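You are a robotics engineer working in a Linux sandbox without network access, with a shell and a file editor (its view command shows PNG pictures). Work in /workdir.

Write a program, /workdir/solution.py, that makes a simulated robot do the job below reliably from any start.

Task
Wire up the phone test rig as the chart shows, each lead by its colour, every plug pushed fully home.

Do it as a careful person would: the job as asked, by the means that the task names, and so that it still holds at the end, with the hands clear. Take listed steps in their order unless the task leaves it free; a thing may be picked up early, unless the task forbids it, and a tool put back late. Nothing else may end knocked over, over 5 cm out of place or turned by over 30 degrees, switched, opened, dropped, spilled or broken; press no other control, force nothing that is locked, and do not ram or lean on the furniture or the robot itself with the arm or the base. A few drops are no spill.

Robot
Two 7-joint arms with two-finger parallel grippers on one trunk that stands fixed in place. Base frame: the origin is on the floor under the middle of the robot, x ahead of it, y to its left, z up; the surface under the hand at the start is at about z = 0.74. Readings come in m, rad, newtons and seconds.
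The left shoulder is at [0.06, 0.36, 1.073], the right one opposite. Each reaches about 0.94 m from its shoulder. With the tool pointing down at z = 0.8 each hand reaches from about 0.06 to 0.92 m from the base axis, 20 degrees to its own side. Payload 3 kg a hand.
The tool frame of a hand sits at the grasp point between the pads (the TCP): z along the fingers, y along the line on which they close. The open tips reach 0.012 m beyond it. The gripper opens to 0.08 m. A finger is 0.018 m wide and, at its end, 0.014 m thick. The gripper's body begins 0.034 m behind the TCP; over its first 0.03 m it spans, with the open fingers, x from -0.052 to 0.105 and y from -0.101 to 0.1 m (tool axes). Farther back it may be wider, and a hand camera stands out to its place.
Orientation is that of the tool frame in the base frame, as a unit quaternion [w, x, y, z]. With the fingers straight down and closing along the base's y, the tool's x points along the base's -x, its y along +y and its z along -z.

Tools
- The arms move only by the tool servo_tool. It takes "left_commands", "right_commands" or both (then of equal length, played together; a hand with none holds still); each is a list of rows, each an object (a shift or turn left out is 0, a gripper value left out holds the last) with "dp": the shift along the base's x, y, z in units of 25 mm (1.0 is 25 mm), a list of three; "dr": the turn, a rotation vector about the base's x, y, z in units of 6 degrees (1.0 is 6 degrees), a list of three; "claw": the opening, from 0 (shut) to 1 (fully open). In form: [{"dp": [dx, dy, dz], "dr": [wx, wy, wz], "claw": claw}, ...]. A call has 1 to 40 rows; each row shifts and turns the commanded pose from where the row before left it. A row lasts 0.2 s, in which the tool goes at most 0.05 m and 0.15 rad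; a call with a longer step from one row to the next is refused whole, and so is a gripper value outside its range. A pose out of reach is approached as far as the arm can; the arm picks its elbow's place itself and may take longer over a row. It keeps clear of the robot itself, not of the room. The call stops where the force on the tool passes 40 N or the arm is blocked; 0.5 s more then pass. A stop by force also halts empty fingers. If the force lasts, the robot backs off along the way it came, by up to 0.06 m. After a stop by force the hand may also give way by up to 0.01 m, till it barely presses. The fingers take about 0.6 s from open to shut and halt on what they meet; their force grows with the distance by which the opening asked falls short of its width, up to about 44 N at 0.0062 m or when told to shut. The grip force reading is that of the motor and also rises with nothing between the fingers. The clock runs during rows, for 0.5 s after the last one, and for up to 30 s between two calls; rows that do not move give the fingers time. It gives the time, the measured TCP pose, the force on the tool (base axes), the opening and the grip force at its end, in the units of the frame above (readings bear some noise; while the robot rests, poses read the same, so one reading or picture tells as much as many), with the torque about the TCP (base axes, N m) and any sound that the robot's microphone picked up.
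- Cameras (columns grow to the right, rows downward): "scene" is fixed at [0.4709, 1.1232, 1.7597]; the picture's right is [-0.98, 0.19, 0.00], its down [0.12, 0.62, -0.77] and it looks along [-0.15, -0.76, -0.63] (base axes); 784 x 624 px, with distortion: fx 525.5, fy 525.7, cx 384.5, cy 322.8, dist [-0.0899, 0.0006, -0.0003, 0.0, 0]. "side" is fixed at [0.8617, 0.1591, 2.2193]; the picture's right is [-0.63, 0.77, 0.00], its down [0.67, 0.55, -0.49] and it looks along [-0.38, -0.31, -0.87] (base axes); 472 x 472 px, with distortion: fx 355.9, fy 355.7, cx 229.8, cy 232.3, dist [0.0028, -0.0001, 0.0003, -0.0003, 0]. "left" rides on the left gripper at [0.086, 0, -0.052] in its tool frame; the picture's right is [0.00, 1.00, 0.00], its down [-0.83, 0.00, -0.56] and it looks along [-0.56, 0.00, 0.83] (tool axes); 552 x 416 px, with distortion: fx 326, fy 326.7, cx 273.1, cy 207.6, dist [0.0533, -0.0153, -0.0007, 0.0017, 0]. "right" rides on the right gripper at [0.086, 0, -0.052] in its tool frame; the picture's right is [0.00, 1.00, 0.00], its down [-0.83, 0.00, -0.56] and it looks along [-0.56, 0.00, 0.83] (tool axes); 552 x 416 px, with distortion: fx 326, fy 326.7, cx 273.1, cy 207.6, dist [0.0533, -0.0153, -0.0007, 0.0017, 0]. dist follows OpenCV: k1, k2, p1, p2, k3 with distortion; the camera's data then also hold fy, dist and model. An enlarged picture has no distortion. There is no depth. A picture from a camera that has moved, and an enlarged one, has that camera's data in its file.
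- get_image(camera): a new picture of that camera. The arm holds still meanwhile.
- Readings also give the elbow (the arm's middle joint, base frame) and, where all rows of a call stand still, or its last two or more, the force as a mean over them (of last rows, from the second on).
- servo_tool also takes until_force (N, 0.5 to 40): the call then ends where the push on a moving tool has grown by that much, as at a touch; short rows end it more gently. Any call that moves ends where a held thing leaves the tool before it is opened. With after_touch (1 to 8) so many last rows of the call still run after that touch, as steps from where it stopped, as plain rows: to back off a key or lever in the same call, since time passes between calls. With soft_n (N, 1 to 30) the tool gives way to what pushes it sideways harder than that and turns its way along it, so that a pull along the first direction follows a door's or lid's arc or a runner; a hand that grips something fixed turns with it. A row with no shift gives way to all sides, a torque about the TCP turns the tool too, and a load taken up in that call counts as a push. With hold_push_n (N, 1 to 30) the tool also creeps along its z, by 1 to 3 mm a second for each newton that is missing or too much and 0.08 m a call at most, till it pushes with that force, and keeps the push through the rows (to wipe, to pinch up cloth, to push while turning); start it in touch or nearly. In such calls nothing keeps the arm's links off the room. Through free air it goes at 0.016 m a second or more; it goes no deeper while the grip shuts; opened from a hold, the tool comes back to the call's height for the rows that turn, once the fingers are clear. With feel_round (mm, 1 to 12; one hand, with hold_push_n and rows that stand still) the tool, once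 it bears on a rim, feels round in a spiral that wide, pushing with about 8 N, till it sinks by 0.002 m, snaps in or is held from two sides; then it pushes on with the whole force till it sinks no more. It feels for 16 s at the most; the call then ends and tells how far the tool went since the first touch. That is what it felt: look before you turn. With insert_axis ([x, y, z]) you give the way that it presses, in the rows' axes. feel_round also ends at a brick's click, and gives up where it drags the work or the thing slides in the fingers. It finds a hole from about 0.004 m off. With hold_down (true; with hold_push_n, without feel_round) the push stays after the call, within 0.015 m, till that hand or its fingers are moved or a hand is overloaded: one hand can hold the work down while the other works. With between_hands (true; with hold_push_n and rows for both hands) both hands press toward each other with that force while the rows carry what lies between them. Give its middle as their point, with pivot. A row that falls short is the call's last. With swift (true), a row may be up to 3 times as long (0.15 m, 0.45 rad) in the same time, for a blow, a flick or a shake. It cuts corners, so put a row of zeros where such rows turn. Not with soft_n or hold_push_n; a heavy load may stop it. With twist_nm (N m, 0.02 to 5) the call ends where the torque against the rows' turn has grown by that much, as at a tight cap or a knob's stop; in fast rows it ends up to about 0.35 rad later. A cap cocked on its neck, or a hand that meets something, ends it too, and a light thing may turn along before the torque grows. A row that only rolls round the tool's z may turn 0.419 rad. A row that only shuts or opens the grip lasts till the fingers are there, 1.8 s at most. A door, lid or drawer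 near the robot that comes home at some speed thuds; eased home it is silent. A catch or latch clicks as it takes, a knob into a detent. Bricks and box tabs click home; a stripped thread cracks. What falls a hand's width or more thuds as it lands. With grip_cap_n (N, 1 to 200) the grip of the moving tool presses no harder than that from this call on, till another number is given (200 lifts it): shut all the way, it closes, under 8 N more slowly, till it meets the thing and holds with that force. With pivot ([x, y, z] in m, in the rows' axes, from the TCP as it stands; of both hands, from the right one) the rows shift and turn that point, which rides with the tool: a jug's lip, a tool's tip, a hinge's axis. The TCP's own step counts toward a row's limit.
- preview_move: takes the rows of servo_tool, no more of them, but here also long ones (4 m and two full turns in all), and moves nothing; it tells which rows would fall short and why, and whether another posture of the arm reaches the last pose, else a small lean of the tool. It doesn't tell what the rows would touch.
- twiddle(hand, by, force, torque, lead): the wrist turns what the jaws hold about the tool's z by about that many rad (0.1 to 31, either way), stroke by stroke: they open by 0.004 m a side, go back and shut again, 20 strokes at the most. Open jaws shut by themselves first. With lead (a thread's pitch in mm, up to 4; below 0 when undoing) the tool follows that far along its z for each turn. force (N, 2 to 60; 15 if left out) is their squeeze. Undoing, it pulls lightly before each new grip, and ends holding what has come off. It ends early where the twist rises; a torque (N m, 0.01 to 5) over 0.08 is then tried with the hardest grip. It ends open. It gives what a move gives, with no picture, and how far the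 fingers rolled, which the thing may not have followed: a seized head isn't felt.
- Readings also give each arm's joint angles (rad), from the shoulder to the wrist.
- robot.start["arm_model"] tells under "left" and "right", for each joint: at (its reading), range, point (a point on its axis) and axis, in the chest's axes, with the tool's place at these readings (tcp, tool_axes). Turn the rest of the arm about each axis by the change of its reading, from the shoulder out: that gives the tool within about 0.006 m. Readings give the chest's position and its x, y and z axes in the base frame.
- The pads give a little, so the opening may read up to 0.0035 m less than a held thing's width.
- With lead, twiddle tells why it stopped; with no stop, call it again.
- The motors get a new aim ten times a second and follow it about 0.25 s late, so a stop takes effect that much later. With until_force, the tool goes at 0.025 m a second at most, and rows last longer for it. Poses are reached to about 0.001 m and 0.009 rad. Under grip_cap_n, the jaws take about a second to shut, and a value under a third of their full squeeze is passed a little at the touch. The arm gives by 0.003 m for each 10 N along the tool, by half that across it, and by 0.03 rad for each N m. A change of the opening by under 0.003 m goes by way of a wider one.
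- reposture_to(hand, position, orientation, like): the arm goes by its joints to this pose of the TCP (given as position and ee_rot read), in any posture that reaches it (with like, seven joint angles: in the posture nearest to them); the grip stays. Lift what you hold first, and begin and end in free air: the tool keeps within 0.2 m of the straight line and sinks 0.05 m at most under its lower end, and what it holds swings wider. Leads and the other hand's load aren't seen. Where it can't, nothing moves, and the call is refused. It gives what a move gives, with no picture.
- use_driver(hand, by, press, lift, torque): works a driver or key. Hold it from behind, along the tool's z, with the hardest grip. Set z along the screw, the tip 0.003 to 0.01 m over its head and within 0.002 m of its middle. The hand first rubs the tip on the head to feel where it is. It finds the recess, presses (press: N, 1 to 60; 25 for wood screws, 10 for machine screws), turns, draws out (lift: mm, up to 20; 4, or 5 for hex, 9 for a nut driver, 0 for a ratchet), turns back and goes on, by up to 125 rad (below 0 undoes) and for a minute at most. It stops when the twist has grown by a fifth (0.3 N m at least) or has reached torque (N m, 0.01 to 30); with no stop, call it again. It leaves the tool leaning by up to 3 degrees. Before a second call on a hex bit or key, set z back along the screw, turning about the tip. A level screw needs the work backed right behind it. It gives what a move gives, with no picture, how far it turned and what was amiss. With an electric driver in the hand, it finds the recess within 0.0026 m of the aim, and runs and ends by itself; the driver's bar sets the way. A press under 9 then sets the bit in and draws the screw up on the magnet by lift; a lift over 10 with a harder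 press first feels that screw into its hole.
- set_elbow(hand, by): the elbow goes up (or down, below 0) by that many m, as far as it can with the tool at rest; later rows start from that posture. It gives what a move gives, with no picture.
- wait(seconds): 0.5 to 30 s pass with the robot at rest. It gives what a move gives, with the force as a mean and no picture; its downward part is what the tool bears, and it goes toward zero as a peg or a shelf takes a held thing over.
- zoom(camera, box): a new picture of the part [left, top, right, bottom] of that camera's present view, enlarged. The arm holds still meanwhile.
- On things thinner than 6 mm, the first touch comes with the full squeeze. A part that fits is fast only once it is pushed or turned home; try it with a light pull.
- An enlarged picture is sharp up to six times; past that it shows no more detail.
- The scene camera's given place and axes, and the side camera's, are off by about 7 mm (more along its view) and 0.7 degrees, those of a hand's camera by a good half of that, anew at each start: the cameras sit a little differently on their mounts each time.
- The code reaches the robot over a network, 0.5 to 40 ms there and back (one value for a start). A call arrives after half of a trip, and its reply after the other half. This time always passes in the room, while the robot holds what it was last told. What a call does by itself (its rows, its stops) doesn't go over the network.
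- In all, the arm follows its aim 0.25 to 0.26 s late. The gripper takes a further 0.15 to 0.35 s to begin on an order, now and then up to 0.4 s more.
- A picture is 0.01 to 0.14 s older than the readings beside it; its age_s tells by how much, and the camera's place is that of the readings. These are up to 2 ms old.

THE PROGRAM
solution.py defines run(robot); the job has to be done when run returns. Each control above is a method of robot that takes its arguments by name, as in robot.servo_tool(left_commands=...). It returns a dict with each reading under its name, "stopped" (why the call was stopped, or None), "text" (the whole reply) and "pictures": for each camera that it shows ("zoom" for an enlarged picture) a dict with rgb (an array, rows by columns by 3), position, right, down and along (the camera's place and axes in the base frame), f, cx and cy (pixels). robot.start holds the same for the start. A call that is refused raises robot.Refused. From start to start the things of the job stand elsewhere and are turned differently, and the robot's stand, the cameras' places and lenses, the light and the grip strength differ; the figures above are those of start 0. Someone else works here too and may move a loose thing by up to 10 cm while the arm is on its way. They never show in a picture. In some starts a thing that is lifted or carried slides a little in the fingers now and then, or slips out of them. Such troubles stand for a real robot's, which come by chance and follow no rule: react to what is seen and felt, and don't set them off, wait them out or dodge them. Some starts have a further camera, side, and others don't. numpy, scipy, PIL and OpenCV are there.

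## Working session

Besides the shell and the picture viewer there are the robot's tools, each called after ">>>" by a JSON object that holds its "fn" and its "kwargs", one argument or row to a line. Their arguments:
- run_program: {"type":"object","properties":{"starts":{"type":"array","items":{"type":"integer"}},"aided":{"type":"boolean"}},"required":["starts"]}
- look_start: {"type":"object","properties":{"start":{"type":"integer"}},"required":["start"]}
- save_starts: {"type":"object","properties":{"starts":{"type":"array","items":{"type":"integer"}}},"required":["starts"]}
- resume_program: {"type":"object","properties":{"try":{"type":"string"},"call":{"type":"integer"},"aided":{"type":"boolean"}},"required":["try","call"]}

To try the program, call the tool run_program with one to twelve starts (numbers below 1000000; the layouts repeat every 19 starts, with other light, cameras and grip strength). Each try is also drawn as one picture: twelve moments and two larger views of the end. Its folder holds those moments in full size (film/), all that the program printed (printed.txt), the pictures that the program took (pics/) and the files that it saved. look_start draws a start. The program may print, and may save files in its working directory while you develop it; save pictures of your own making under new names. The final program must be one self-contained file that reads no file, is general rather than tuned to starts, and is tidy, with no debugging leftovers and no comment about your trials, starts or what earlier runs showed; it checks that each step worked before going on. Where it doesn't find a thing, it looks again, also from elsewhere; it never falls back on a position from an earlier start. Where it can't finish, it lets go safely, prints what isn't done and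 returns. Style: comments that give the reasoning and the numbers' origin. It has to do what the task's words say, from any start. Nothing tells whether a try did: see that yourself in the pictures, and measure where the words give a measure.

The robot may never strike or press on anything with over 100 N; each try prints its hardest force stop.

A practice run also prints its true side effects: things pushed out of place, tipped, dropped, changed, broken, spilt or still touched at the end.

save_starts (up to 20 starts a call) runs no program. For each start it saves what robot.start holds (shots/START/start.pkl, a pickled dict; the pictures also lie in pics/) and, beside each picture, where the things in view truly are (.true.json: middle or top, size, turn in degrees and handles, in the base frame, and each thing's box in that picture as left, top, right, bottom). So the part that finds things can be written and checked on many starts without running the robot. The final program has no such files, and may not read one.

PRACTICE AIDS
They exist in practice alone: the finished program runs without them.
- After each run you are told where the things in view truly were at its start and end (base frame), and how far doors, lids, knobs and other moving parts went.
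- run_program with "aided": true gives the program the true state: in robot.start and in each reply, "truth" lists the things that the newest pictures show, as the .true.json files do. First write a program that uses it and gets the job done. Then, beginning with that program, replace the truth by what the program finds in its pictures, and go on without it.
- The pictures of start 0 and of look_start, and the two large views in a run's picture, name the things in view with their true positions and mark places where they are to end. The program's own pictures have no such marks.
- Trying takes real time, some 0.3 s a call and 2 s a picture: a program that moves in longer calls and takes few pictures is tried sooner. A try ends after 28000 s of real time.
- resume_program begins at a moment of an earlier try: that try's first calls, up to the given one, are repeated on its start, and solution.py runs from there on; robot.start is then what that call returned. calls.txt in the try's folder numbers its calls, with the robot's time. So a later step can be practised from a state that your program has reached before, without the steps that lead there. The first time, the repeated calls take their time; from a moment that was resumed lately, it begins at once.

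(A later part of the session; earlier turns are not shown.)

```bash
cd /workdir && cat src/b_view.py src/c_arms.py
```

```text
# ---------------------------------------------------------------------------------------------
# Pictures
# ---------------------------------------------------------------------------------------------

def stated_camera_pose(picture):
    axes = np.column_stack([picture[k] for k in ("right", "down", "along")])
    return Pose(picture["position"], Rotation.from_matrix(axes).as_matrix())


class View:
    """A picture, white-balanced, with its camera's pose."""

    def __init__(self, picture, pose, cast=(1, 1, 1)):
        self.picture, self.pose = picture, pose
        self.rgb = picture["rgb"].astype(np.float32) / np.float32(cast)

    def project(self, points):
        c = (np.asarray(points) - self.pose.p) @ self.pose.r
        depth = np.maximum(c[..., 2], 1e-4)
        # The lens model folds back far outside the picture, so such points are held at its rim.
        x, y = np.clip(c[..., 0] / depth, -1.3, 1.3), np.clip(c[..., 1] / depth, -1.3, 1.3)
        data = self.picture
        k1, k2, p1, p2, k3 = data.get("dist", np.zeros(5))
        rr = x * x + y * y
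        gain = 1 + rr * (k1 + rr * (k2 + rr * k3))
        u = x * gain + 2 * p1 * x * y + p2 * (rr + 2 * x * x)
        v = y * gain + 2 * p2 * x * y + p1 * (rr + 2 * y * y)
        return np.stack([data["f"] * u + data["cx"], data.get("fy", data["f"]) * v + data["cy"]], -1)

    def shows(self, points, border=0):
        pixels, size = self.project(points), np.array(self.rgb.shape[1::-1])
        return ((pixels >= border) & (pixels <= size - 1 - border)).all(-1)

    def sample(self, image, points, outside=cv2.BORDER_REPLICATE):
        """The values of `image` (sized like the picture) at a 2-D array of points."""
        pixels = self.project(points).astype(np.float32)
        return cv2.remap(image, pixels[..., 0], pixels[..., 1], cv2.INTER_LINEAR, borderMode=outside)


def blurred(image, sigma):
    return cv2.GaussianBlur(image, (0, 0), sigma)


def hue_match(rgb, colour):
    """0..1: how fully a pixel is covered by this coloured lead."""
    hue, saturation = HUES[colour]
    hsv = cv2.cvtColor(np.maximum(rgb, 1e-3).astype(np.float32), cv2.COLOR_RGB2HSV)
    off = np.abs((hsv[..., 0] - hue + 180) % 360 - 180)
    # The closest hues are 21 degrees apart; a half-covered pixel has half the saturation.
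    return ramp(-off, -14, -8) * ramp(hsv[..., 1] / saturation, 0.25, 0.75) * ramp(hsv[..., 2], 12, 25)


def colour_cast(picture):
    """The tint of the light and the camera, read off the grey that fills most of a bench view."""
    rgb = picture["rgb"].reshape(-1, 3).astype(np.float32) + 1
    grey = rgb[(rgb.min(1) > 0.72 * rgb.max(1)) & (rgb.max(1) > 50) & (rgb.max(1) < 220)]
    return np.median(grey / grey.mean(1, keepdims=True), 0)


def grid(origin, row_step, column_step, rows, columns):
    return (np.asarray(origin) + np.arange(rows)[:, None, None] * row_step
            + np.arange(columns)[None, :, None] * column_step)


# ---------------------------------------------------------------------------------------------
# Finding the rig, and calibrating the cameras on it
# ---------------------------------------------------------------------------------------------

def rough_rig_place(views):
    """The bench frame to about a centimetre, from the three coloured cases in base-frame views."""
    places = grid([0.5, -0.1, BENCH_Z], 0.006 * X, 0.006 * Y, 75, 140).reshape(-1, 1, 3)
    scores = []
    for box, colour in CASE_COLOURS.items():
        low, high = CASES[box]
        across = np.linspace(low[1] + 0.008, high[1] - 0.008, 9)
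        inside = [(x, y, z) for y in across
                  for x, z in ((0.005, high[2]), (0.04, high[2]), (0, 0.008), (0, 0.02))]
        outside = [(x, y, 0) for y in across for x in (-0.008, -0.02)]
        outside += [(0, y, z) for y in (low[1] - 0.008, high[1] + 0.008) for z in (0.02, 0.04, 0.06)]
        best = 0
        for view in views:
            match = hue_match(view.rgb, colour).astype(np.float32)
            on, off = (view.sample(match, places + np.array(points), cv2.BORDER_CONSTANT).mean(1)
                       for points in (inside, outside))
            best = np.maximum(best, on - off)
        scores.append(best)
    total = np.sum(scores, 0)
    if total.max() < 1.0:       # less than two of the three cases fit
        raise Trouble("the instruments were not found")
    log('rough', places[total.argmax(), 0], np.array(scores)[:, total.argmax()])  #DBG
    return Pose(places[total.argmax(), 0])


FACE_STEP = 0.00025     # metres per pixel of a squared-up front panel


def line_strength(image):
    """Strong on thin lines and on edges alike, as an outline is one or the other by its case."""
    return blurred(np.abs(blurred(image, 1.2) - blurred(image, 3.5)), 1.5)


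def socket_template(kind):
    """The two outlines printed round a socket: 15.5 mm across if round, else 21 x 15.5 mm."""
    z, y = np.abs(np.mgrid[-40:41, -52:53]) * FACE_STEP
    inner = KINDS[kind].outline
    if len(inner) == 1:
        gaps = [np.hypot(y, z) - radius for radius in (inner[0], 0.0077)]
    else:
        gaps = [np.maximum(y - a, z - b) for a, b in (inner, (0.0105, 0.0077))]
    return sum(np.exp(-0.5 * (gap / 0.0009) ** 2) for gap in gaps).astype(np.float32)


def peak(score):
    """Row and column of the highest value, to a fraction of a pixel; None if it is at the rim."""
    i, j = np.unravel_index(score.argmax(), score.shape)
    if not (0 < i < score.shape[0] - 1 and 0 < j < score.shape[1] - 1):
        return None
    return np.array([k + 0.5 * (a - c) / min(a - 2 * b + c, -1e-9)
                     for k, (a, b, c) in ((i, score[i - 1:i + 2, j]), (j, score[i, j - 1:j + 2]))])


def find_sockets(view, reach):
    """(socket, pixel) for the sockets that the view shows within `reach` of where they should be."""
    grey, margin, found = np.log(view.rgb.mean(2) + 20), int(reach / FACE_STEP), []
    for socket in SOCKETS:
        if not view.shows(socket.place, 20) or unit(socket.place - view.pose.p)[0] < 0.45:
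            continue
        template = socket_template(socket.kind)
        rows, columns = np.array(template.shape) + 2 * margin
        corner = socket.place + FACE_STEP * (rows // 2 * Z + columns // 2 * Y)
        panel = view.sample(grey, grid(corner, -FACE_STEP * Z, -FACE_STEP * Y, rows, columns))
        score = cv2.matchTemplate(line_strength(panel), template, cv2.TM_CCOEFF_NORMED)
        at = peak(score)
        if at is not None and score.max() > 0.3:
            down, right = (at - margin) * FACE_STEP
            found.append((socket, view.project(socket.place - down * Z - right * Y)))
    return found


def calibrate(shots, bench):
    """Fit the bench frame and each camera's mounting error to pictures of the sockets.

    `shots` maps each hand to its pictures. Returns the frame, the errors and the mean miss.
    """
    def unpack(v):
        frame = Pose(bench.p + v[:3], turned(v[3] * Z))
        return frame, {hand: Pose(e[:3], turned(e[3:])) for hand, e in zip(shots, v[4:].reshape(-1, 6))}

    views = [(hand, stated_camera_pose(picture), View(picture, None))
             for hand in shots for picture in shots[hand]]

    def place_views(v):
        frame, errors = unpack(v)
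        for hand, stated, view in views:
            view.pose = frame.inverse() @ stated @ errors[hand]

    def misses(v):
        place_views(v)
        return np.concatenate([((view.project(places) - pixels) / view.picture["f"]
                                * np.linalg.norm(places - view.pose.p, axis=1)[:, None]).ravel()
                               for view, places, pixels in seen])

    # The data sheet's mounting errors (4 mm, 0.4 degrees) serve as a weak prior.
    spread = np.array([1, 1, 0.002, 0.1] + len(shots) * (3 * [0.004] + 3 * [0.007]))
    v = np.zeros(len(spread))
    for reach, noise in ((0.014, 0.001), (0.006, 0.0003), (0.003, 0.00015)):
        place_views(v)
        seen = [(view, np.array([s.place for s, _ in found]), np.array([p for _, p in found]))
                for _, _, view in views if (found := find_sockets(view, reach))]
        if len(seen) < 0.7 * len(views):
            raise Trouble("too few sockets were seen to calibrate the cameras")
        fit = least_squares(lambda u: np.r_[misses(u) / noise, u / spread], v, loss="cauchy", x_scale=0.001)
        v = fit.x
        log('calib', [len(s[1]) for s in seen], np.median(np.abs(misses(v))) * 1e3, v * 1e3)  #DBG
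    calibrate.fit, calibrate.seen, calibrate.miss = fit, seen, misses(v)  #DBG
    return *unpack(v), np.median(np.abs(misses(v)))


# ---------------------------------------------------------------------------------------------
# The arms and their cameras
# ---------------------------------------------------------------------------------------------

HANDS = ("left", "right")
SIDE = {"left": 1, "right": -1}
OTHER = {"left": "right", "right": "left"}
CAMERA_PLACE = np.array([0.086, 0.0, -0.052])   # in the tool frame, from the data sheet
CAMERA_LEAN = np.radians(34)                    # of its line of sight toward the fingers
FULL_OPENING = 0.08
SHOULDERS = {"left": np.array([0.06, 0.36]), "right": np.array([0.06, -0.36])}      # in the base frame
# From the arm model: the wrist is 0.207 m behind the TCP. Nearer to the shoulder than the least
# span the arm folds onto itself, and at the greatest it is almost straight.
WRIST = np.array([0.0, 0.0, -0.207])
LEAST_SPAN, GREATEST_SPAN = 0.335, 0.75


def camera_at(place, rotation):
    """The tool pose that puts the hand's camera at `place`."""
    return Pose(place - rotation @ CAMERA_PLACE, rotation)


def looking_at(target, distance, heading, dip, lift=0.0, roll=0.0):
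    """A camera-behind pose that sees `target` from `dip` above it, `lift` off the picture's middle."""
    sight = turned(heading * Z) @ turned(dip * Y) @ X
    return camera_at(target - distance * sight,
                     turned(roll * sight) @ camera_behind(heading, np.pi / 2 - dip - CAMERA_LEAN - lift))


def wrist_turn(hand, heading):
    """A heading as the hand's last joint counts it: the wrist cannot turn past about 110 degrees inward."""
    middle = SIDE[hand] * np.radians(70)
    return middle + wrap(heading - middle)


def waypoints(hand, start, end, shares):
    """Poses along the straight way between two, with the heading changing the way the wrist can."""
    headings = np.interp(shares, (0, 1), [wrist_turn(hand, pose.heading) for pose in (start, end)])
    start, end = (Pose(pose.p, turned(-pose.heading * Z) @ pose.r) for pose in (start, end))
    poses = [start.toward(end, share) for share in shares]
    return [Pose(pose.p, turned(heading * Z) @ pose.r) for pose, heading in zip(poses, headings)]


def steps_between(poses):
    return [(b.p - a.p, a.turn_to(b)) for a, b in zip(poses, poses[1:])]


class Arms:
    """Moves both hands and takes their pictures, all in the bench frame."""

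    def __init__(self, robot):
        self.robot, self.reading = robot, robot.start
        self.frame = Pose()
        self.mount_errors = {hand: Pose() for hand in HANDS}
        self.casts = {hand: np.ones(3) for hand in HANDS}
        # Rows are relative to the pose last commanded, so that is kept (in the base frame).
        self.aims = {hand: self.pose(hand) for hand in HANDS}
        self.sounds = []

    def pose(self, hand):
        w, x, y, z = self.reading[hand + "_ee_rot"]
        rotation = Rotation.from_quat([x, y, z, w]).as_matrix()
        return self.frame.inverse() @ Pose(self.reading[hand + "_position"], rotation)

    def width(self, hand):
        return self.reading[hand + "_width"]

    def force(self, hand):
        return np.array(self.reading[hand + "_contact_force"]) @ self.frame.r

    def listen(self, reply):
        self.sounds += str(reply.get("heard") or "").replace(",", " ").split()

    def servo(self, rows, **options):
        """Play rows for one or both hands. Returns why the robot stopped early, or None."""
        count = max(map(len, rows.values()))
        for first in range(0, count, 40):
            self.reading = self.robot.servo_tool(
                **{hand + "_commands": (own + [{}] * count)[:count][first:first + 40]
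                   for hand, own in rows.items()}, **options)
            self.listen(self.reading)
            self.calls += 1  #DBG
            for hand in rows: log('   .', self.calls, self.reading['time'], hand[0], self.pose(hand).p, 'e', ((self.frame @ self.pose(hand)).p - self.aims[hand].p).round(4) * 1e3, 'F', self.force(hand).round(1), 'w', self.width(hand), 'q', np.round(self.reading[hand + '_joint angles'], 1), self.reading.get('heard') or '', (self.reading['stopped'] or '')[:150])  #DBG
            stopped = self.reading["stopped"] or ("out of reach" if "out of reach" in self.reading["text"] else None)
            if stopped or "hold_push_n" in options:
                if not self.reading["stopped"] and stopped: log('NOTE out of reach')  #DBG
                self.aims.update({hand: self.frame @ self.pose(hand) for hand in rows})
                return stopped
        return None
    calls, frame_known, tag = 0, None, ''  #DBG

    def move(self, paths, pace=0.045, openings=None, **options):
        """Take the named hands through their lists of poses in step, at most `pace` m a row."""
        rows = {hand: [] for hand in paths}
        for hand in paths:
            # About half of the servo's error outlasts a move; that half is made up for in the next.
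            self.aims[hand] = self.aims[hand].toward(self.frame @ self.pose(hand), 0.5)
        for poses in zip(*paths.values()):
            legs = {hand: (hand, self.aims[hand], self.frame @ pose) for hand, pose in zip(paths, poses)}
            # The servo allows 0.05 m and 0.15 rad a row.
            needed = max(10 * max(np.linalg.norm(shift) / pace, np.linalg.norm(turn) / 0.14) for leg in legs.values()
                         for shift, turn in steps_between(waypoints(*leg, np.linspace(0, 1, 11))))
            middles = np.arange(int(needed) + 3) + 0.5
            speeds = np.minimum(2, np.minimum(middles, middles[::-1]))      # ease in and out
            for hand, leg in legs.items():
                rows[hand] += [{"dp": list(shift / 0.025), "dr": list(np.degrees(turn) / 6)} for shift, turn
                               in steps_between(waypoints(*leg, np.r_[0, speeds.cumsum() / speeds.sum()]))]
                self.aims[hand] = leg[2]
        for hand, opening in (openings or {}).items():
            rows[hand][0]["claw"] = opening / FULL_OPENING
        return self.servo(rows, **options)

    def settle(self, hand, pose):
        """Correct a pose till it is as good as the servo makes it."""
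        for _ in range(3):
            if np.linalg.norm(self.pose(hand).p - pose.p) < 0.0008:
                break
            self.move({hand: [pose]})
        if np.linalg.norm(self.pose(hand).p - pose.p) > 0.003 or np.linalg.norm(self.pose(hand).turn_to(pose)) > 0.06:
            raise Trouble(f"the {hand} hand cannot reach the pose")

    def inward(self, hand, place):
        """The angle by which the arm swings toward the robot's middle to reach `place`."""
        x, y = self.frame.apply(place)[:2] - SHOULDERS[hand]
        return -SIDE[hand] * np.arctan2(y, x)

    def span(self, hand, pose):
        """How far the wrist is from the shoulder, seen from above, with the tool at `pose`."""
        return np.linalg.norm((self.frame @ pose).apply(WRIST)[:2] - SHOULDERS[hand])

    def mind_elbows(self):
        """Keep the elbows swung out by about 45 degrees; both hands must be in free air.

        With an elbow straight up, work this near the robot takes the shoulder and the wrist
        through their dead points (joints 2 and 6 at zero), and the arm twists round.
        """
        for hand in HANDS:
            pose, joints = self.frame @ self.pose(hand), self.reading[hand + "_joint angles"]
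            inward = self.inward(hand, self.pose(hand).p)
            outward = np.array([np.sin(inward), SIDE[hand] * np.cos(inward)])
            swing = (self.reading[hand + "_elbow"][:2] - SHOULDERS[hand]) @ outward
            if not (0.10 < swing < 0.27 and min(joints[1], joints[5]) > 0.1):
                last = SIDE[hand] * wrist_turn(hand, pose.heading) + inward - 2.3
                try:
                    self.reading = self.robot.reposture_to(
                        hand=hand, position=self.reading[hand + "_position"], orientation=self.reading[hand + "_ee_rot"],
                        like=[inward - 1.4, 0.8, 1.4, 2.4, -1.2, 0.8, last])
                except self.robot.Refused:
                    log('NOTE refused')  #DBG
                    continue        # the servo manages in most postures
                self.aims[hand] = self.frame @ self.pose(hand)
                log('ELBOW', hand, swing, np.round(joints, 1), np.round(self.reading[hand + "_joint angles"], 1), self.reading['time'])  #DBG

    def set_fingers(self, hand, opening):
        # The gripper begins up to 0.75 s late and needs up to 0.6 s.
        self.servo({hand: [{"claw": opening / FULL_OPENING}, {}, {}]})

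    def picture(self, hand, box=None):
        self.calls += 1  #DBG
        if self.frame_known is None: log('SHOT')  #DBG
        reply = self.robot.zoom(camera=hand, box=box) if box else self.robot.get_image(camera=hand)
        self.listen(reply)
        if reply.get("heard"): log('NOTE heard in picture', reply["heard"])  #DBG
        return reply["pictures"]["zoom" if box else hand]

    def camera_pose(self, hand, picture):
        return self.frame.inverse() @ stated_camera_pose(picture) @ self.mount_errors[hand]

    def look(self, hand, target=None, zoom=1):
        """A view from the hand's camera: the whole picture, or the part round `target` enlarged."""
        box = None
        if target is not None:
            whole = View(self.robot.start["pictures"][hand], self.pose(hand) @ self.mounts[hand])
            size = np.array(whole.rgb.shape[1::-1])
            corner = np.clip(whole.project(target) - size / zoom / 2, 0, size - size / zoom)
            box = [int(v) for v in (*corner, *(corner + size / zoom))]
        picture = self.picture(hand, box)
        view = View(picture, self.camera_pose(hand, picture), self.casts[hand])
        view.name = '%03d_%s' % (self.calls, hand if box is None else 'zoom')  #DBG
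        log('VIEW', view.name, hand, np.r_[view.pose.p, Rotation.from_matrix(view.pose.r).as_rotvec(), self.casts[hand]].round(6).tolist(), np.r_[self.pose(OTHER[hand]).p, Rotation.from_matrix(self.pose(OTHER[hand]).r).as_rotvec(), self.pose(hand).p, Rotation.from_matrix(self.pose(hand).r).as_rotvec()].round(6).tolist(), self.tag)  #DBG
        return view

    def find_rig(self):
        """Find the instruments, then calibrate both cameras on their sockets."""
        pictures = self.robot.start["pictures"]
        stated = {hand: self.pose(hand).inverse() @ stated_camera_pose(pictures[hand]) for hand in HANDS}
        self.frame = rough_rig_place([View(pictures[hand], stated_camera_pose(pictures[hand]),
                                           colour_cast(pictures[hand])) for hand in HANDS])
        self.mind_elbows()
        # Far, near, steep and slanting views keep the twelve mounting errors apart.
        shots = {hand: [] for hand in HANDS}
        for distance, *angles in ((0.36, 0, 35, 0), (0.22, 32, 37, 0), (0.20, 0, 55, 10),
                                  (0.21, 0, 33, 0), (0.22, -32, 37, 0)):
            self.move({hand: [looking_at([0, y, SOCKET_Z], distance, *np.radians(angles))]
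                       for hand, y in zip(HANDS, (-0.13, -0.62))})
            for hand in HANDS:
                shots[hand].append(self.picture(hand))
        self.frame, self.mount_errors, miss = calibrate(shots, self.frame)
        self.frame_known = True  #DBG
        log('FRAME', self.frame.p, self.frame.heading, miss * 1e3)  #DBG
        self.mounts = {hand: stated[hand] @ self.mount_errors[hand] for hand in HANDS}
        self.casts = {hand: np.median([colour_cast(p) for p in shots[hand]], 0) for hand in HANDS}
```

```bash
cd /workdir && cat src/d_find.py
```

```text
# ---------------------------------------------------------------------------------------------
# Fitting a plug's outline to a picture
# ---------------------------------------------------------------------------------------------

FINGER_REACH, FINGER_HALF_WIDTH, FINGER_THICKNESS = 0.012, 0.009, 0.014     # from the data sheet


def trials_round(guess, reach, counts):
    return guess + np.array(list(product(*map(np.linspace, -np.array(reach), reach, counts))))


def search(score, trials, steps):
    """The best of the `trials`, refined within one of their `steps`, and its score."""
    results = []
    for guess in trials[np.argsort(-score(trials))[:5]]:
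        for reach in (np.array(steps), np.array(steps) / 3):
            finer = trials_round(guess, reach, (5, 5, 5))
            scores = score(finer)
            guess = finer[scores.argmax()]
        results.append((guess, float(scores.max())))
    return max(results, key=lambda result: result[1])


def placed(trials, points):
    """The plane `points` as each (x, y, angle) trial moves them: trials x points x 2."""
    x, y, angle = np.atleast_2d(trials).T[..., None]
    c, s = np.cos(angle), np.sin(angle)
    return np.stack([x + c * points[:, 0] - s * points[:, 1], y + s * points[:, 0] + c * points[:, 1]], -1)


def patch(u_range, v_range, step=0.001):
    """Points that evenly fill a rectangle and its mirror image about the u axis."""
    u, v = (np.arange(a + step / 2, b, step) for a, b in (u_range, v_range))
    return np.array(list(product(u, np.r_[v, -v])))


def plug_outline(kind, from_side):
    """Points on a plug's outline, their normals, and how far each edge reaches in depth."""
    width, height, tip, inner = KINDS[kind]
    order = -1 if from_side else 1
    body, body_depth = np.array([width, height])[::order] / 2 - (0, 0.002)      # edges rounded by 2 mm
    # The tips are 1 mm slimmer all round than the outlines printed on their sockets.
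    metal, metal_depth = np.array(inner)[::order] - 0.001 if len(inner) == 2 else (inner[0] - 0.001, 0)
    end = BODY_LENGTH / 2
    edges = [((0.002 - end, body), (end - 0.002, body), body_depth),
             ((end, body - 0.001), (end, min(metal + 0.001, body - 0.002)), body_depth),
             ((end + 0.001, metal), (end + tip - 0.002, metal), metal_depth),
             ((end + tip, metal / 2), (end + tip, 0), 0),
             ((-end, min(0.0042, body - 0.001)), (-end, body - 0.0005), body_depth),
             ((-end - BOOT_LENGTH, 0.0025), (-end - 0.001, 0.0032), 0)]
    rows = []
    for a, b, depth in edges:
        run = np.subtract(b, a)
        # Few edges run crosswise, and they alone fix the plug lengthwise: sample them densely.
        count = 2 + int(np.linalg.norm(run) / (0.0015 if run[0] else 0.0005))
        rows += [(*point, *(unit(run)[::-1] * (-1, 1)), depth) for point in np.linspace(a, b, count)]
    rows = np.vstack([rows, np.array(rows) * (1, -1, 1, -1, 1)])
    return rows[:, :2], rows[:, 2:4], rows[:, 4]


class Sheet:
    """A rectangle of the plane z = 0 of `plane`, squared up from a view."""

    def __init__(self, view, plane, low, high, step):
        self.step, self.corner = step, np.array(high)
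        self.eye = plane.inverse().apply(view.pose.p)
        points = grid([*high, 0], -step * X, -step * Y, *(np.subtract(high, low) / step).astype(int))
        self.points, self.places = points[..., :2], plane.apply(points)
        self.rgb = rgb = view.sample(view.rgb, self.places)
        self.seen = view.shows(self.places)
        self.plain = ramp((rgb.min(2) + 12) / (rgb.max(2) + 12), 0.62, 0.78)       # 1 where colourless
        self.cover = {colour: hue_match(rgb, colour) for colour in HUES}

    def at(self, image, points):
        pixels = ((self.corner - points) / self.step).astype(np.float32)
        return cv2.remap(image.astype(np.float32, copy=False), pixels[..., 1], pixels[..., 0], cv2.INTER_LINEAR)

    def finger_crossings(self, view, tool, axis, levels):
        """Where the lines of sight cross planes of the tool frame, square to one of its axes."""
        eye = tool.inverse().apply(view.pose.p)
        rays = tool.inverse().apply(self.places) - eye
        return [eye + rays * ((level - eye[axis]) / rays[..., axis, None]) for level in levels]

    def outline_scorer(self, kind, colour, from_side=False):
        """A function that rates (x, y, angle) trials: about 0.8 for a plug in plain sight."""
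        points, normals, depths = plug_outline(kind, from_side)
        plastic = points[:, 0] <= BODY_LENGTH / 2
        layers = np.dstack([blurred(np.log(self.rgb + 25), 0.0003 / self.step), self.cover[colour]])
        plain, seen = self.plain.astype(np.float32), self.seen.astype(np.float32)
        gap = 0.0005 + self.step / 2
        faint = 0.06 if colour == "white" else 0.12      # contrast that earns half the marks

        def score(trials):
            spots, outward = placed(trials, points), placed(trials * (0, 0, 1), normals)
            # Seen at a slant, a body looks wider by its depth.
            slant = np.abs(((spots - self.eye[:2]) * outward).sum(-1) / self.eye[2])
            within, beyond = (spots + (slant * depths + side)[..., None] * outward for side in (-gap, gap))
            inside = self.at(layers, within)
            change = inside - self.at(layers, beyond)
            contrast = np.linalg.norm(change[..., :3], axis=-1)
            # Any edge counts, however faint, if the plug's own stuff lies inside it.
            merit = np.where(plastic, inside[..., 3], self.at(plain, within)) * contrast / (contrast + faint) - 0.25
            if colour != "white" or not from_side:      # from there the bench may look just as white
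                merit += 0.5 * plastic * change[..., 3]
            # A stray cable makes one edge; a plug makes both.
            one, other = np.split(merit * self.at(seen, spots), 2, axis=1)
            return (0.5 * np.minimum(one, other) + 0.25 * (one + other)).mean(1)

        return score


def side_scorer(view, tool, expected, kind, colour):
    """A function that rates a held plug's shifts and turn from `expected`, by a side view."""
    sheet = Sheet(view, tool @ expected @ Pose(r=turned(np.pi / 2 * X)), (-0.055, -0.03), (0.055, 0.03), 0.0002)
    near = np.sign(tool.inverse().apply(view.pose.p)[1]) * (KINDS[kind].width / 2 + np.array([0, FINGER_THICKNESS]))
    finger = np.any([(np.abs(hits[..., 0]) < FINGER_HALF_WIDTH + 0.001) & (hits[..., 2] < FINGER_REACH)
                     for hits in sheet.finger_crossings(view, tool, 1, near)], 0)
    sheet.seen &= ~finger
    # Black and white are judged against the white finger in the same light.
    shade = sheet.rgb.max(2) / np.median(sheet.rgb.max(2)[finger])
    sheet.cover.update(black=sheet.plain * ramp(-shade, -0.6, -0.4), white=sheet.plain * ramp(shade, 0.4, 0.6))
    side_scorer.sheet = sheet  #DBG
    return sheet.outline_scorer(kind, colour, from_side=True)


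def measure_hold(scorers, expected):
    """A held plug's pose in the tool frame, and how well its outline fits the side views.

    The flat pads fix all but its two shifts and its turn in their plane.
    """
    tips = expected.inverse().apply((FINGER_REACH - 0.001) * Z + np.outer((-1, 0, 1), FINGER_HALF_WIDTH * X))[:, ::2]

    def score(trials):
        # In doubt the plug is where it was gripped, and it cannot hang more than 3 mm below the tips.
        x, z, angle = trials.T[..., None]
        lowest = ((tips[:, 1] - z) * np.cos(angle) - (tips[:, 0] - x) * np.sin(angle)).min(1)
        return (np.mean([scorer(trials) for scorer in scorers], 0) - 0.2 * ramp(lowest, 0.003, 0.006)
                - 0.04 * np.linalg.norm(trials / (0.012, 0.006, 0.35), axis=1))

    fit, quality = search(score, trials_round(0, (0.016, 0.008, 0.56), (33, 21, 17)), (0.001, 0.0008, 0.05))
    measure_hold.fit = fit  #DBG
    return expected @ Pose([fit[0], 0, fit[1]], turned(-fit[2] * Y)), quality


def cable_on_fingers(view, tool):
    """Whether a cable hangs on the ledge behind a pad, in a view of the hand's own shut fingers.

    The two pads then show as one even, dark patch, 16 mm wide, between two white strips. Any
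    cable breaks that evenness: even a black one is a third darker. Soft shadows fall on the
    ledge itself, so there only a sharp edge counts.
    """
    def on_front(ys, zs):
        return np.array([[(FINGER_HALF_WIDTH, y, z) for y in ys] for z in zs])

    parts = (on_front(np.linspace(-0.006, 0.006, 25), np.linspace(-0.004, 0.008, 25)),
             on_front(np.linspace(-0.004, 0.004, 17), np.linspace(-0.012, -0.007, 11)),
             on_front((-0.0103, 0.0103), np.linspace(-0.002, 0.007, 19)))
    shades, flaws = np.log(blurred(cv2.medianBlur(view.rgb, 5), 1.5) + 10), []
    for shift in trials_round(0, (0, 0.003, 0.003), (1, 13, 13)):       # so near, the camera's aim is a little off
        pads, ledge, strips = (view.sample(shades, tool.apply(part + shift)) for part in parts)
        flaws.append(max(np.ptp(pads, axis=1).max(), np.abs(ledge[:, 2:] - ledge[:, :-2]).max(),
                         0.5 - (strips - np.median(pads, (0, 1))).min()))
    cable_on_fingers.values = min(flaws)  #DBG
    return min(flaws) > 0.27


# ---------------------------------------------------------------------------------------------
# Finding leads on the bench
# ---------------------------------------------------------------------------------------------

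Plug = namedtuple("Plug", "place heading kind score")       # place: the middle of its body, (x, y)
PLUG_LEVEL = 0.005      # a lying plug's middle is 3.5 to 6 mm above the bench
PLUG_SCORE = 0.25       # a half-covered plug scores about 0.3, a piece of cable under 0.2
TRACE_STEP = 0.006
BENCH_EDGE = (-0.325, 0.125)    # 1 cm inside its near edge and its left edge
BRACKETS = [np.array([-0.011, (low[1] + high[1]) / 2]) for low, high in CASES.values()]


def toward(heading):
    return np.stack([np.cos(heading), np.sin(heading)], -1)


def offsets_from(plug, points):
    """How far `points` lie along a plug and across it."""
    return (points - plug.place) @ turned(plug.heading * Z)[:2, :2]


def overlap(a, b):
    return (np.abs(offsets_from(b, a.place)) < (0.022, 0.008)).all()


class BenchMap(Sheet):
    """The bench round `centre`, with a 0..1 map of where each colour of lead covers it."""

    def __init__(self, view, tool, opening, centre, reach, step, level=PLUG_LEVEL):
        super().__init__(view, Pose(level * Z), (max(centre[0] - reach, BENCH_EDGE[0]), centre[1] - reach),
                         (min(centre[0] + reach, 0.0), centre[1] + reach), step)
        # The fingers' near and far faces, with some room to spare.
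        for hits in self.finger_crossings(view, tool, 0, (0.011, -0.013)):
            self.seen &= (hits[..., 2] > 0.014) | (np.abs(hits[..., 1]) < opening / 2 - 0.007)
        self.seen &= self.points[..., 1] < BENCH_EDGE[1]
        self.level = level
        grey, bare = self.rgb.mean(2), self.seen & (self.plain > 0.99)
        bare &= np.abs(grey / self.bench_light(grey, bare) - 1) < 0.15
        shade = grey / self.bench_light(grey, bare)
        # Black plastic shows under half the bench's brightness, but for its glossy top, which is
        # filled in. White plastic shows a quarter more; so do the cases' metal brackets.
        metal = np.any([(np.abs(self.points - place) < 0.0135).all(-1) for place in BRACKETS], 0)
        self.cover.update(black=self.plain * ramp(-shade, -0.6, -0.42), white=self.plain * ramp(shade, 1.08, 1.24) * ~metal)
        self.cover = {colour: (cover * self.seen).astype(np.float32) for colour, cover in self.cover.items()}
        self.shade = shade  #DBG

    def bench_light(self, grey, bare):
        """The bench's own brightness: a median over 6 cm, too wide for a lead to sway it."""
        size = tuple(int(n * self.step / 0.004) for n in grey.shape[::-1])
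        weight, total = (cv2.resize(image.astype(np.float32), size, interpolation=cv2.INTER_AREA)
                         for image in (bare, bare * grey))
        nearby = blurred(total, 4) / (blurred(weight, 4) + 1e-9)
        coarse = cv2.medianBlur(np.clip(total + (1 - weight) * nearby, 1, 255).astype(np.uint8), 15)
        return cv2.resize(blurred(coarse.astype(np.float32), 1.5), grey.shape[::-1])

    def apparent(self, points):
        """Where points in space show on this map."""
        return self.eye[:2] + (points[..., :2] - self.eye[:2]) / (1 - (points[..., 2:] - self.level) / self.eye[2])

    def likely(self, colour):
        """0..1: where this lead may be. It may also go on unseen under another one."""
        others = np.max([cover for other, cover in self.cover.items() if other != colour], 0)
        return blurred(np.maximum(self.cover[colour], 0.35 * others), 0.001 / self.step)

    def plugs(self, colour, kinds):
        """The plugs of this colour, best match first."""
        own = self.cover[colour]
        if colour == "black":
            disc = cv2.getStructuringElement(cv2.MORPH_ELLIPSE, (2 * int(0.005 / self.step) + 1,) * 2)
            own = cv2.morphologyEx(own, cv2.MORPH_CLOSE, disc)
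        # What lies under another lead may or may not be this one.
        maybe = np.maximum(own, 0.5 * np.max([self.cover[other] for other in HUES if other != colour], 0))
        # Blurred by 3 mm a cable alone stays near 0.5, while a plug's body comes close to 1.
        thick = np.minimum(blurred(own, 0.003 / self.step) + 0.25, blurred(maybe, 0.003 / self.step))
        scorers = {kind: self.outline_scorer(kind, colour) for kind in kinds}
        found = []
        for _ in range(8):
            if thick.max() < 0.55:
                break
            seed = self.points[np.unravel_index(thick.argmax(), thick.shape)]
            thick[np.linalg.norm(self.points - seed, axis=-1) < 0.009] = 0
            plug = self.fit_plug(blurred(maybe, 0.001 / self.step), seed, scorers)
            if plug.score > PLUG_SCORE and not any(overlap(plug, other) for other in found):
                found.append(plug)
                thick[(np.abs(offsets_from(plug, self.points)) < (0.024, KINDS[plug.kind].width / 2 + 0.002)).all(-1)] = 0
        return sorted(found, key=lambda plug: -plug.score)

    def fit_plug(self, cover, seed, scorers):
        """A coloured bar between bare strips gives the plug's axis; its outline gives the rest."""
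        half = np.mean([KINDS[kind].width for kind in scorers]) / 2
        bar, strips = (patch((-0.014, 0.014), across, 0.002) for across in ((0, half), (half + 0.001, half + 0.004)))
        trials = trials_round([*seed, 0], (0.009, 0.009, np.pi / 2), (10, 10, 25))
        merit = self.at(cover, placed(trials, bar)).mean(1) - 0.6 * self.at(cover, placed(trials, strips)).mean(1)
        axis = trials[merit.argmax()]
        near = trials_round(0, (0.009, 0.002, 0.14), (15, 5, 5))
        trials = np.vstack([np.column_stack([placed(axis, near[:, :2])[0], axis[2] + flip + near[:, 2]])
                            for flip in (0, np.pi)])
        fits = {kind: search(score, trials, (0.001, 0.001, 0.05)) for kind, score in scorers.items()}
        kind = max(fits, key=lambda kind: fits[kind][1])
        (x, y, heading), score = fits[kind]
        return Plug(np.array([x, y]), wrap(heading), kind, score)

    def cable(self, colour, plug, length):
        """Follow a lead from the middle of `plug` backward: rows of (x, y, direction)."""
        worth = self.likely(colour) - 0.4
        away = plug.heading + np.pi
        paths = np.array([[[*(plug.place + i * TRACE_STEP * toward(away)), away] for i in range(4)]])
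        totals, best = np.zeros(1), (0, paths[0])
        bends = np.linspace(-0.45, 0.45, 9)     # the cable does not bend tighter than 13 mm
        for _ in range(int(length / TRACE_STEP) - 3):
            last = paths[:, -1:]
            directions = last[..., 2] + bends
            halfway, ends = (last[..., :2] + share * TRACE_STEP * toward(directions) for share in (0.5, 1))
            gains = (totals[:, None] + self.at(worth, halfway) + self.at(worth, ends) - 2 * bends ** 2).ravel()
            steps = np.dstack([ends, directions]).reshape(-1, 3)
            order = np.argsort(-gains)
            _, distinct = np.unique(np.round(steps[order] / (0.002, 0.002, 0.2)), axis=0, return_index=True)
            keep = order[np.sort(distinct)[:150]]
            paths, totals = np.concatenate([paths[keep // len(bends)], steps[keep, None]], 1), gains[keep]
            best = max(best, (totals[0], paths[0]), key=lambda entry: entry[0])
        return best[1]

    def course(self, colour, cable, maps):
        """A traced cable in space, by `maps` from other places: rows of (x, y, z, how sure, 0..1)."""
        heights = np.arange(0.002, 0.09, 0.002)
        eye = self.eye + self.level * Z
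        rays = np.column_stack([cable[:, :2], np.full(len(cable), self.level)]) - eye
        points = eye + rays[:, None] * ((eye[2] - heights) / self.eye[2])[:, None]
        merits = np.mean([bench.at(bench.likely(colour), bench.apparent(points)) for bench in maps], 0)
        # In doubt a cable lies on the bench, and it rises by about 4 mm a step at most.
        gains, jumps = merits - 2 * heights, 0.1 * ((heights[:, None] - heights) / 0.004) ** 2

        def best_before(rows):
            return np.array(list(accumulate(rows[:-1], lambda total, row: (total + row - jumps).max(1), initial=0 * heights)))

        best = np.arange(len(cable)), (best_before(gains) + gains + best_before(gains[::-1])[::-1]).argmax(1)
        return np.column_stack([points[best], ramp(merits[best], 0.3, 0.7)])

    def stroke(self, cable, width):
        pixels = ((self.corner - cable[:, :2]) / self.step)[:, ::-1].round().astype(np.int32)
        return cv2.polylines(np.zeros(self.seen.shape, np.uint8), [pixels], False, 1, int(width / self.step)) > 0

    def clutter(self, colour, plug, cable, hanging, plugged):
        """Three maps of what is in the way of taking `plug`: anything at all, what stands higher
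        than a lying cable, and the leads of the `plugged` colours, which cannot give way.

        `hanging` is the path from this lead's seated plug, which no colour tells from `plug`.
        """
        along, across = np.moveaxis(offsets_from(plug, self.points), -1, 0)
        beside = np.abs(across) - KINDS[plug.kind].width / 2
        itself, body = (np.abs(along - 0.004) < 0.028) & (beside < 0.0025), (np.abs(along) < 0.012) & (beside < -0.001)
        own, covers = itself | self.stroke(cable, 0.009), dict(self.cover)
        # The plug's own shadow passes for black and its metal tip for white.
        for other, mask in (("black", own & ~body), ("white", itself & (along > 0.012)), (colour, own)):
            covers[other] = covers[other] * ~mask
        cores = ramp(blurred(np.max(list(covers.values()), 0), 0.003 / self.step), 0.68, 0.78)
        for path in hanging:
            covers[colour] = np.maximum(covers[colour], itself & self.stroke(path, 0.004))
        things, moored = (np.max([cover * (other in some) for other, cover in covers.items()], 0) for some in (COLOURS, plugged))
        bodies = things * cv2.dilate(cores, np.ones((int(0.009 / self.step),) * 2))
        # From its socket a cable sinks to the bench within 13 cm; till then it shows out of place.
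        raised = ramp(self.points[..., 0], -0.13, -0.05)
        hung = raised * self.at(moored, self.apparent(np.dstack([self.points, PLUG_LEVEL + (SOCKET_Z - PLUG_LEVEL) * raised])))
        return np.dstack([things + 0.15 * ~self.seen, 2.5 * bodies + hung,
                          cv2.dilate(moored, np.ones((int(0.015 / self.step),) * 2))]).astype(np.float32)

    def lying_on(self, colour, plugs):
        """The coloured leads that lie across this one."""
        paths = [self.cable(colour, plug, CABLE_LENGTH / 2)[:, :2] for plug in plugs]
        path = np.hstack([np.linspace(path[:-1], path[1:], 4) for path in paths])
        hidden = self.at(self.cover[colour], path) < 0.3
        return [other for other, cover in self.cover.items() if (self.at(cover, path) * hidden > 0.8).sum() >= 2]
```

```bash
cd /workdir && cat src/e_grip.py src/f_chart.py
```

```text
# ---------------------------------------------------------------------------------------------
# Where the hand fits
# ---------------------------------------------------------------------------------------------

def prism(outline, half_width):
    """Points, 6 mm apart, on a part with this outline in the tool's x-z plane."""
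    sides = [np.linspace(a, b, int(np.hypot(*np.subtract(a, b)) / 0.006) + 2)
             for a, b in zip(outline, outline[1:])]
    across = np.linspace(-half_width, half_width, int(half_width / 0.003) + 2)
    return np.array([(x, y, z) for x, z in np.vstack(sides) for y in across])


HAND_SHAPE = np.vstack([
    prism([(-0.021, -0.1), (-0.021, -0.034), (0.021, -0.034), (0.021, -0.1)], 0.103),   # body
    prism([(-0.052, -0.081), (-0.052, -0.043), (-0.029, -0.043)], 0.016),               # box on its back
    prism([(0.021, -0.082), (0.072, -0.063), (0.095, -0.048), (0.108, -0.069)], 0.016)])  # camera


def hand_shape(opening):
    """Points on the hand in its own frame; the fingers thicken to 27 mm toward the body."""
    finger = np.array([(x, opening / 2 + share * np.interp(-z, (0.01, 0.03), (FINGER_THICKNESS, 0.027)), z)
                       for x in (-FINGER_HALF_WIDTH, 0, FINGER_HALF_WIDTH) for share in (0, 0.5, 1)
                       for z in np.linspace(-0.034, FINGER_REACH, 9)])
    return np.vstack([HAND_SHAPE, finger, finger * (1, -1, 1)])


def obstacles(plugged):
    """Boxes round all that is rigid: the cases, the fixture's clamp and the plugs in sockets."""
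    low, high = CASES["FIXTURE"]
    boxes = [*CASES.values(), (low + (0.04, 0.03, 0), high + (0, -0.03, 0.013))]
    for socket in plugged:
        half = np.array([0, KINDS[socket.kind].width, KINDS[socket.kind].height]) / 2
        boxes.append((socket.place - half - (BODY_LENGTH + BOOT_LENGTH) * X, socket.place + half))
    return np.array(boxes)


def clearance(tool, opening, boxes):
    points = tool.apply(hand_shape(opening))[:, None]
    return np.maximum(boxes[:, 0] - points, points - boxes[:, 1]).max(-1).min()


LOW_GAP, HIGH_GAP = 0.001, 0.0042       # under the fingertips; a cable is 3.5 mm thick


def grip_pose(place, heading, tilt, gap=LOW_GAP):
    """The tool with its fingertips centred on `place` and their lowest edge `gap` over the bench."""
    rotation = camera_ahead(heading, tilt)
    tips = np.array([*place, gap + FINGER_HALF_WIDTH * abs(np.sin(tilt))])
    return Pose(tips - FINGER_REACH * rotation[:, 2], rotation)


def lying(plug):
    """The pose of a plug that lies flat: x along it toward the tip, z up."""
    return Pose([*plug.place, KINDS[plug.kind].height / 2], turned(plug.heading * Z))


class Workspace:
    """The poses that one hand can take over the bench near `place`, clear of the `boxes`."""

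    def __init__(self, arms, hand, place, boxes, least_span):
        self.arms, self.hand, self.boxes, self.least_span = arms, hand, boxes, least_span
        # From the arm's joint ranges, with the elbow out: the farther inward it reaches, the more.
        self.inward_turn = min(np.radians(58) + 1.2 * arms.inward(hand, [*place, 0]), 1.7)

    def turns_to(self, heading):
        return -self.inward_turn <= SIDE[self.hand] * wrist_turn(self.hand, heading) <= np.pi

    def grip_pose(self, place, heading, opening, tilts, gap=LOW_GAP):
        """The grip pose at the first of these tilts (degrees) with room to come down to it, or None."""
        for tilt in np.radians(tilts):
            tool = grip_pose(place, heading, tilt, gap)
            if self.arms.span(self.hand, tool) > self.least_span and all(
                    clearance(tool.shifted(rise * Z), opening, self.boxes) > 0.0025 for rise in (0, 0.015, 0.03)):
                return tool
        return None


def crowding(bench, clutter, spots, opening, margin=0.0, at_edge=0.05, lying=1.0):
    """How much is in the way of the fingers at these (x, y, heading) spots.

    A lying cable that comes between the fingers is caught there and counts about 10 times
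    `lying`; under a finger's outer edge it counts `at_edge` times that. A finger cannot get
    past what stands higher.
    """
    reach = opening / 2 + FINGER_THICKNESS + 0.001
    points = patch((-0.011 - margin, 0.011 + margin), (0, reach + margin), 0.001 + margin / 10)
    weights = lying * np.interp(np.abs(points[:, 1]), (opening / 2 + margin, reach + margin), (1, at_edge))
    things, high, _ = np.moveaxis(bench.at(clutter, placed(spots, points)), -1, 0)
    return (things * weights + high).mean(1) * 130


Grip = namedtuple("Grip", "cost tool opening facing")       # facing: the plug's heading once gripped


def plan_grip(plug, bench, clutter, space):
    """The best way to take a plug by its body, or None."""
    options, width = [], KINDS[plug.kind].width
    for skew, back, room, turn in product(np.radians([0, 10, -10, 20, -20, 32, -32]),
                                          (0.002, -0.002, 0.006, 0.010), (0.0045, 0.0025), (0, np.pi)):
        facing, place = plug.heading + skew, plug.place - back * toward(plug.heading)
        # The hand is turned round only where the wrist cannot follow the plug.
        if space.turns_to(facing + turn) and not (turn and space.turns_to(facing)):
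            # The closing pads turn a skewed plug straight, if they have room for its corners.
            opening = width + 2 * room + 0.02 * abs(np.sin(skew))
            cost = 4 * abs(skew) + 150 * abs(back - 0.002) + 250 * (0.0045 - room) + 0.5 * turn
            # Held a little higher, the fingers close over a cable alongside, but not over one across.
            across = bench.at(clutter, placed([*place, plug.heading], patch((-0.016, 0.016), (0, width / 2 - 0.001))))
            for gap, lying, extra in ((LOW_GAP, 1, 0), (HIGH_GAP, 0.15, 2 + 100 * across[..., 0].mean())):
                options.append((cost + extra + crowding(bench, clutter, [*place, facing], opening, lying=lying)[0],
                                place, facing, opening, turn, gap))
    for cost, place, facing, opening, turn, gap in sorted(options, key=lambda option: option[0]):
        # A tilt of 20 degrees carries the camera over the tallest case with some to spare.
        if tool := space.grip_pose(place, facing + turn, opening, (0,) if turn else (20, 28, 35, 10, 0, -10, -20), gap):
            plan_grip.gap = gap  #DBG
            return Grip(cost, tool, opening, facing)
    return None


PINCH_OPENING = 0.013
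PULLS = np.array(list(product(np.radians(np.arange(-100, 101, 20)), np.arange(0.03, 0.15, 0.012))))
Pull = namedtuple("Pull", "cost start end spot")


def plan_pull(course, bench, clutter, space, anchor, dice):
    """Where to pinch a cable, and where to draw it to, so that its plug trails into the clear.

    `anchor` is where the lead's other end is plugged in, if it is. `dice(n)` gives random costs.
    """
    def pinch_pose(place, heading, gap):
        return space.grip_pose(place, heading, PINCH_OPENING, (0, 15, 25, 35, -10, -20), gap)

    covered, _, moored = bench.at(clutter, bench.apparent(course[None, :, :3]))[0].T
    # A loose lead that lies across this one is dragged along, and the two tangle.
    dragged = np.maximum.accumulate(ramp(covered - moored, 0.4, 0.8))
    options, (bends, lengths), plug = [], PULLS.T, course[0, :2]
    for i in range(6, min(len(course) - 2, 50)):    # from just behind the boot to 30 cm from the plug
        if covered[i - 1:i + 2].mean() > 0.5:
            continue
        place, (height, sure), run = course[i, :2], course[i, 2:], course[i + 2, :3] - course[i - 2, :3]
        away = np.arctan2(run[1], run[0])
        # A raised cable is taken 8 mm up the pads, clear of those that lie. The middle of a lying
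        # one is only 2 mm up, so for it the fingers go down till they touch the bench.
        gap, lying = (max(height - 0.008, HIGH_GAP), 0.15) if height > 0.009 else (-0.001, 1)
        own = np.delete(course, np.s_[i - 4:i + 5], 0)
        fouled = ((np.abs(offsets_from(Plug(place, away, None, 0), own[:, :2])) < (0.012, 0.024)).all(1) & (own[:, 2] > gap)).any()
        ends = place + lengths[:, None] * toward(away + bends)
        # The cable first runs half straight; then the plug trails after the hand.
        trail = (i * TRACE_STEP + np.linalg.norm(place - plug)) / 2
        distances, facings = np.hypot(*(plug - ends).T), np.arctan2(*(plug - ends).T[::-1])
        spots = ends + np.minimum(distances, trail)[:, None] * toward(facings)
        room = -spots[:, 0] - 0.07 - 0.05 * np.abs(np.sin(facings))        # for the hand before the cases
        # On their way the fingers would hook any plugged lead that they cross.
        hooked = bench.at(clutter, np.linspace(place, ends, 15))[..., 2].max(0)
        # Once let go the cable springs and swings the plug aside, so the spot gets a wide margin.
        costs = (1.5 * crowding(bench, clutter, [*place, away], PINCH_OPENING, 0.0015, 1, lying)[0]
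                 + 10 * fouled + 7 * hooked + 8 * dragged[i] + 5 * (1 - sure) + 5 * unit(run)[2] ** 2
                 + crowding(bench, clutter, np.column_stack([spots, facings]), 0.02, 0.01)
                 + 0.1 * i + np.abs(bends) + 12 * lengths + facings ** 2 + dice(1) + dice(len(PULLS))
                 + 300 * np.maximum(0, [-room, -0.2 - spots[:, 0]]).sum(0) + 6 * ramp(trail - distances, -0.025, 0))
        possible = (BENCH_EDGE[0] + 0.04 < ends[:, 0]) & (ends[:, 0] < -0.07) & (ends[:, 1] < BENCH_EDGE[1] - 0.04)
        if anchor is not None:
            possible &= np.linalg.norm(ends - anchor[:2], axis=1) < CABLE_LENGTH + 0.045 - i * TRACE_STEP
        options += [(costs[k], place, away, gap, ends[k], bends[k], spots[k]) for k in np.argsort(costs) if possible[k]][:5]
    for cost, place, away, gap, end, bend, spot in sorted(options, key=lambda option: option[0]):
        # The hand may face either way along the cable, and turns with it as far as it can.
        for heading in filter(space.turns_to, sorted(wrap(away + np.array([0, np.pi])), key=abs)):
            last = next(filter(space.turns_to, heading + bend * np.linspace(1, 0, 6)))
            if (start := pinch_pose(place, heading, gap)) and (finish := pinch_pose(end, last, LOW_GAP)):
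                return Pull(cost, start, finish, spot)
    return None


def hanging_loop(sockets):
    """Where a lead comes to lie with both its plugs in: about a parabola out from their boots."""
    left, right = (socket.place[1] for socket in sockets)
    depth = np.sqrt(max((0.45 * CABLE_LENGTH) ** 2 - (left - right) ** 2 / 4, 0))
    return np.column_stack([-BODY_LENGTH - BOOT_LENGTH - depth * (1 - np.linspace(-1, 1, 80) ** 2),
                            np.linspace(left, right, 80)])


def covers(line, plug):
    """0..1: how surely a cable that is to lie along `line` will be in the way of gripping `plug`."""
    return ramp(-np.linalg.norm(line - plug.place, axis=1).min(), -0.03, -0.012)
# ---------------------------------------------------------------------------------------------
# Reading the chart
# ---------------------------------------------------------------------------------------------

# The chart draws the instruments as a row of boxes. From a dot for each socket, a wire in the
# lead's colour runs down. Its proportions are in units of the dots' pitch, from the first dot.
CHART_DOTS = {socket.name: i + 0.71 * list(CASES).index(socket.name.split()[0]) for i, socket in enumerate(SOCKETS)}
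CHART_BOX = (0.48, -2.95, 0.5)      # how far a box reaches beyond its dots, its top and its bottom
CHART_STUBS = 0.85                  # here the wires have left the boxes and not yet turned aside


def coloured_boxes(rgb, colour):
    """The corners of the three largest patches of a colour, clockwise from the top left."""
    mask = (hue_match(rgb, colour) > 0.5).astype(np.uint8)
    # At 1 mm a pixel, these sizes fill in the dots and the lettering, and cut off the wires.
    for step, size in ((cv2.MORPH_CLOSE, (1, 17)), (cv2.MORPH_CLOSE, (15, 1)), (cv2.MORPH_OPEN, (15, 15))):
        mask = cv2.morphologyEx(mask, step, np.ones(size))
    outlines, _ = cv2.findContours(mask, cv2.RETR_EXTERNAL, cv2.CHAIN_APPROX_NONE)
    return [outline[(outline[:, 0] @ [[-1, 1, 1, -1], [-1, -1, 1, 1]]).argmax(0), 0]
            for outline in sorted(outlines, key=cv2.contourArea)[-3:]]


def wire_colour(rgb):
    """The colour of a drawn wire, from a patch that it half fills, relative to bare paper."""
    if np.ptp(rgb) < 0.065:     # green, the dullest colour, reaches about twice that
        return "black" if rgb.mean() < 0.77 else "white"
    hue = cv2.cvtColor(np.float32([[rgb]]), cv2.COLOR_RGB2HSV)[0, 0, 0]
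    return min(HUES, key=lambda colour: abs((hue - HUES[colour][0] + 180) % 360 - 180))


def read_chart(view):
    """The two sockets of each lead, by colour; None unless the view shows the chart clearly."""
    # It leans back behind the cases; squaring that plane up leaves the real cases out of the picture.
    plane = grid([0.33, view.pose.p[1] + 0.45, 0.35], -0.001 * turned(np.radians(15) * Y) @ Z, -0.001 * Y, 280, 900)
    rgb = view.sample(view.rgb, plane, cv2.BORDER_CONSTANT)
    read_chart.rgb = rgb  #DBG
    (margin, top, bottom), drawn = CHART_BOX, []
    for box in CASE_COLOURS:
        dots = [u for name, u in CHART_DOTS.items() if name.startswith(box)]
        drawn += [(dots[0] - margin, top), (dots[-1] + margin, top), (dots[-1] + margin, bottom), (dots[0] - margin, bottom)]
    row = np.float32([(u + across, CHART_STUBS) for u in CHART_DOTS.values() for across in np.linspace(-0.5, 0.5, 21)])
    for *boxes, slack in product(*(coloured_boxes(rgb, colour) for colour in CASE_COLOURS.values()), (2, 4, 8)):
        # In a soft picture the lettering eats into a box, so corners may be left out of the fit.
        mapping, _ = cv2.findHomography(np.float32(drawn), np.vstack(boxes).astype(np.float32), cv2.RANSAC, slack)
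        if mapping is None:
            continue
        stubs = cv2.remap(blurred(rgb, 1), cv2.perspectiveTransform(row[None], mapping), None, cv2.INTER_LINEAR)
        stubs = stubs.reshape(len(SOCKETS), -1, 3) + 1
        paper = np.median(stubs[:, [0, -1]], (0, 1))
        wiring = {}
        for socket, stub in zip(SOCKETS, stubs):
            # The light falls off along the sheet, so the paper beside each wire sets its level.
            wiring.setdefault(wire_colour(stub[5:16].mean(0) / paper / (stub / paper).mean(1).max()), []).append(socket)
        read_chart.pixels = lambda p: cv2.perspectiveTransform(np.float32([p]), mapping); read_chart.miss = np.abs(read_chart.pixels(drawn) - np.vstack(boxes)).mean(); read_chart.dots = np.array([stub[5:16].mean(0) / paper / (stub / paper).mean(1).max() for stub in stubs])  #DBG
        # A misplaced or misread row would not give every lead exactly two ends.
        if all(len(sockets) == 2 for sockets in wiring.values()):
            return wiring
    return None
```

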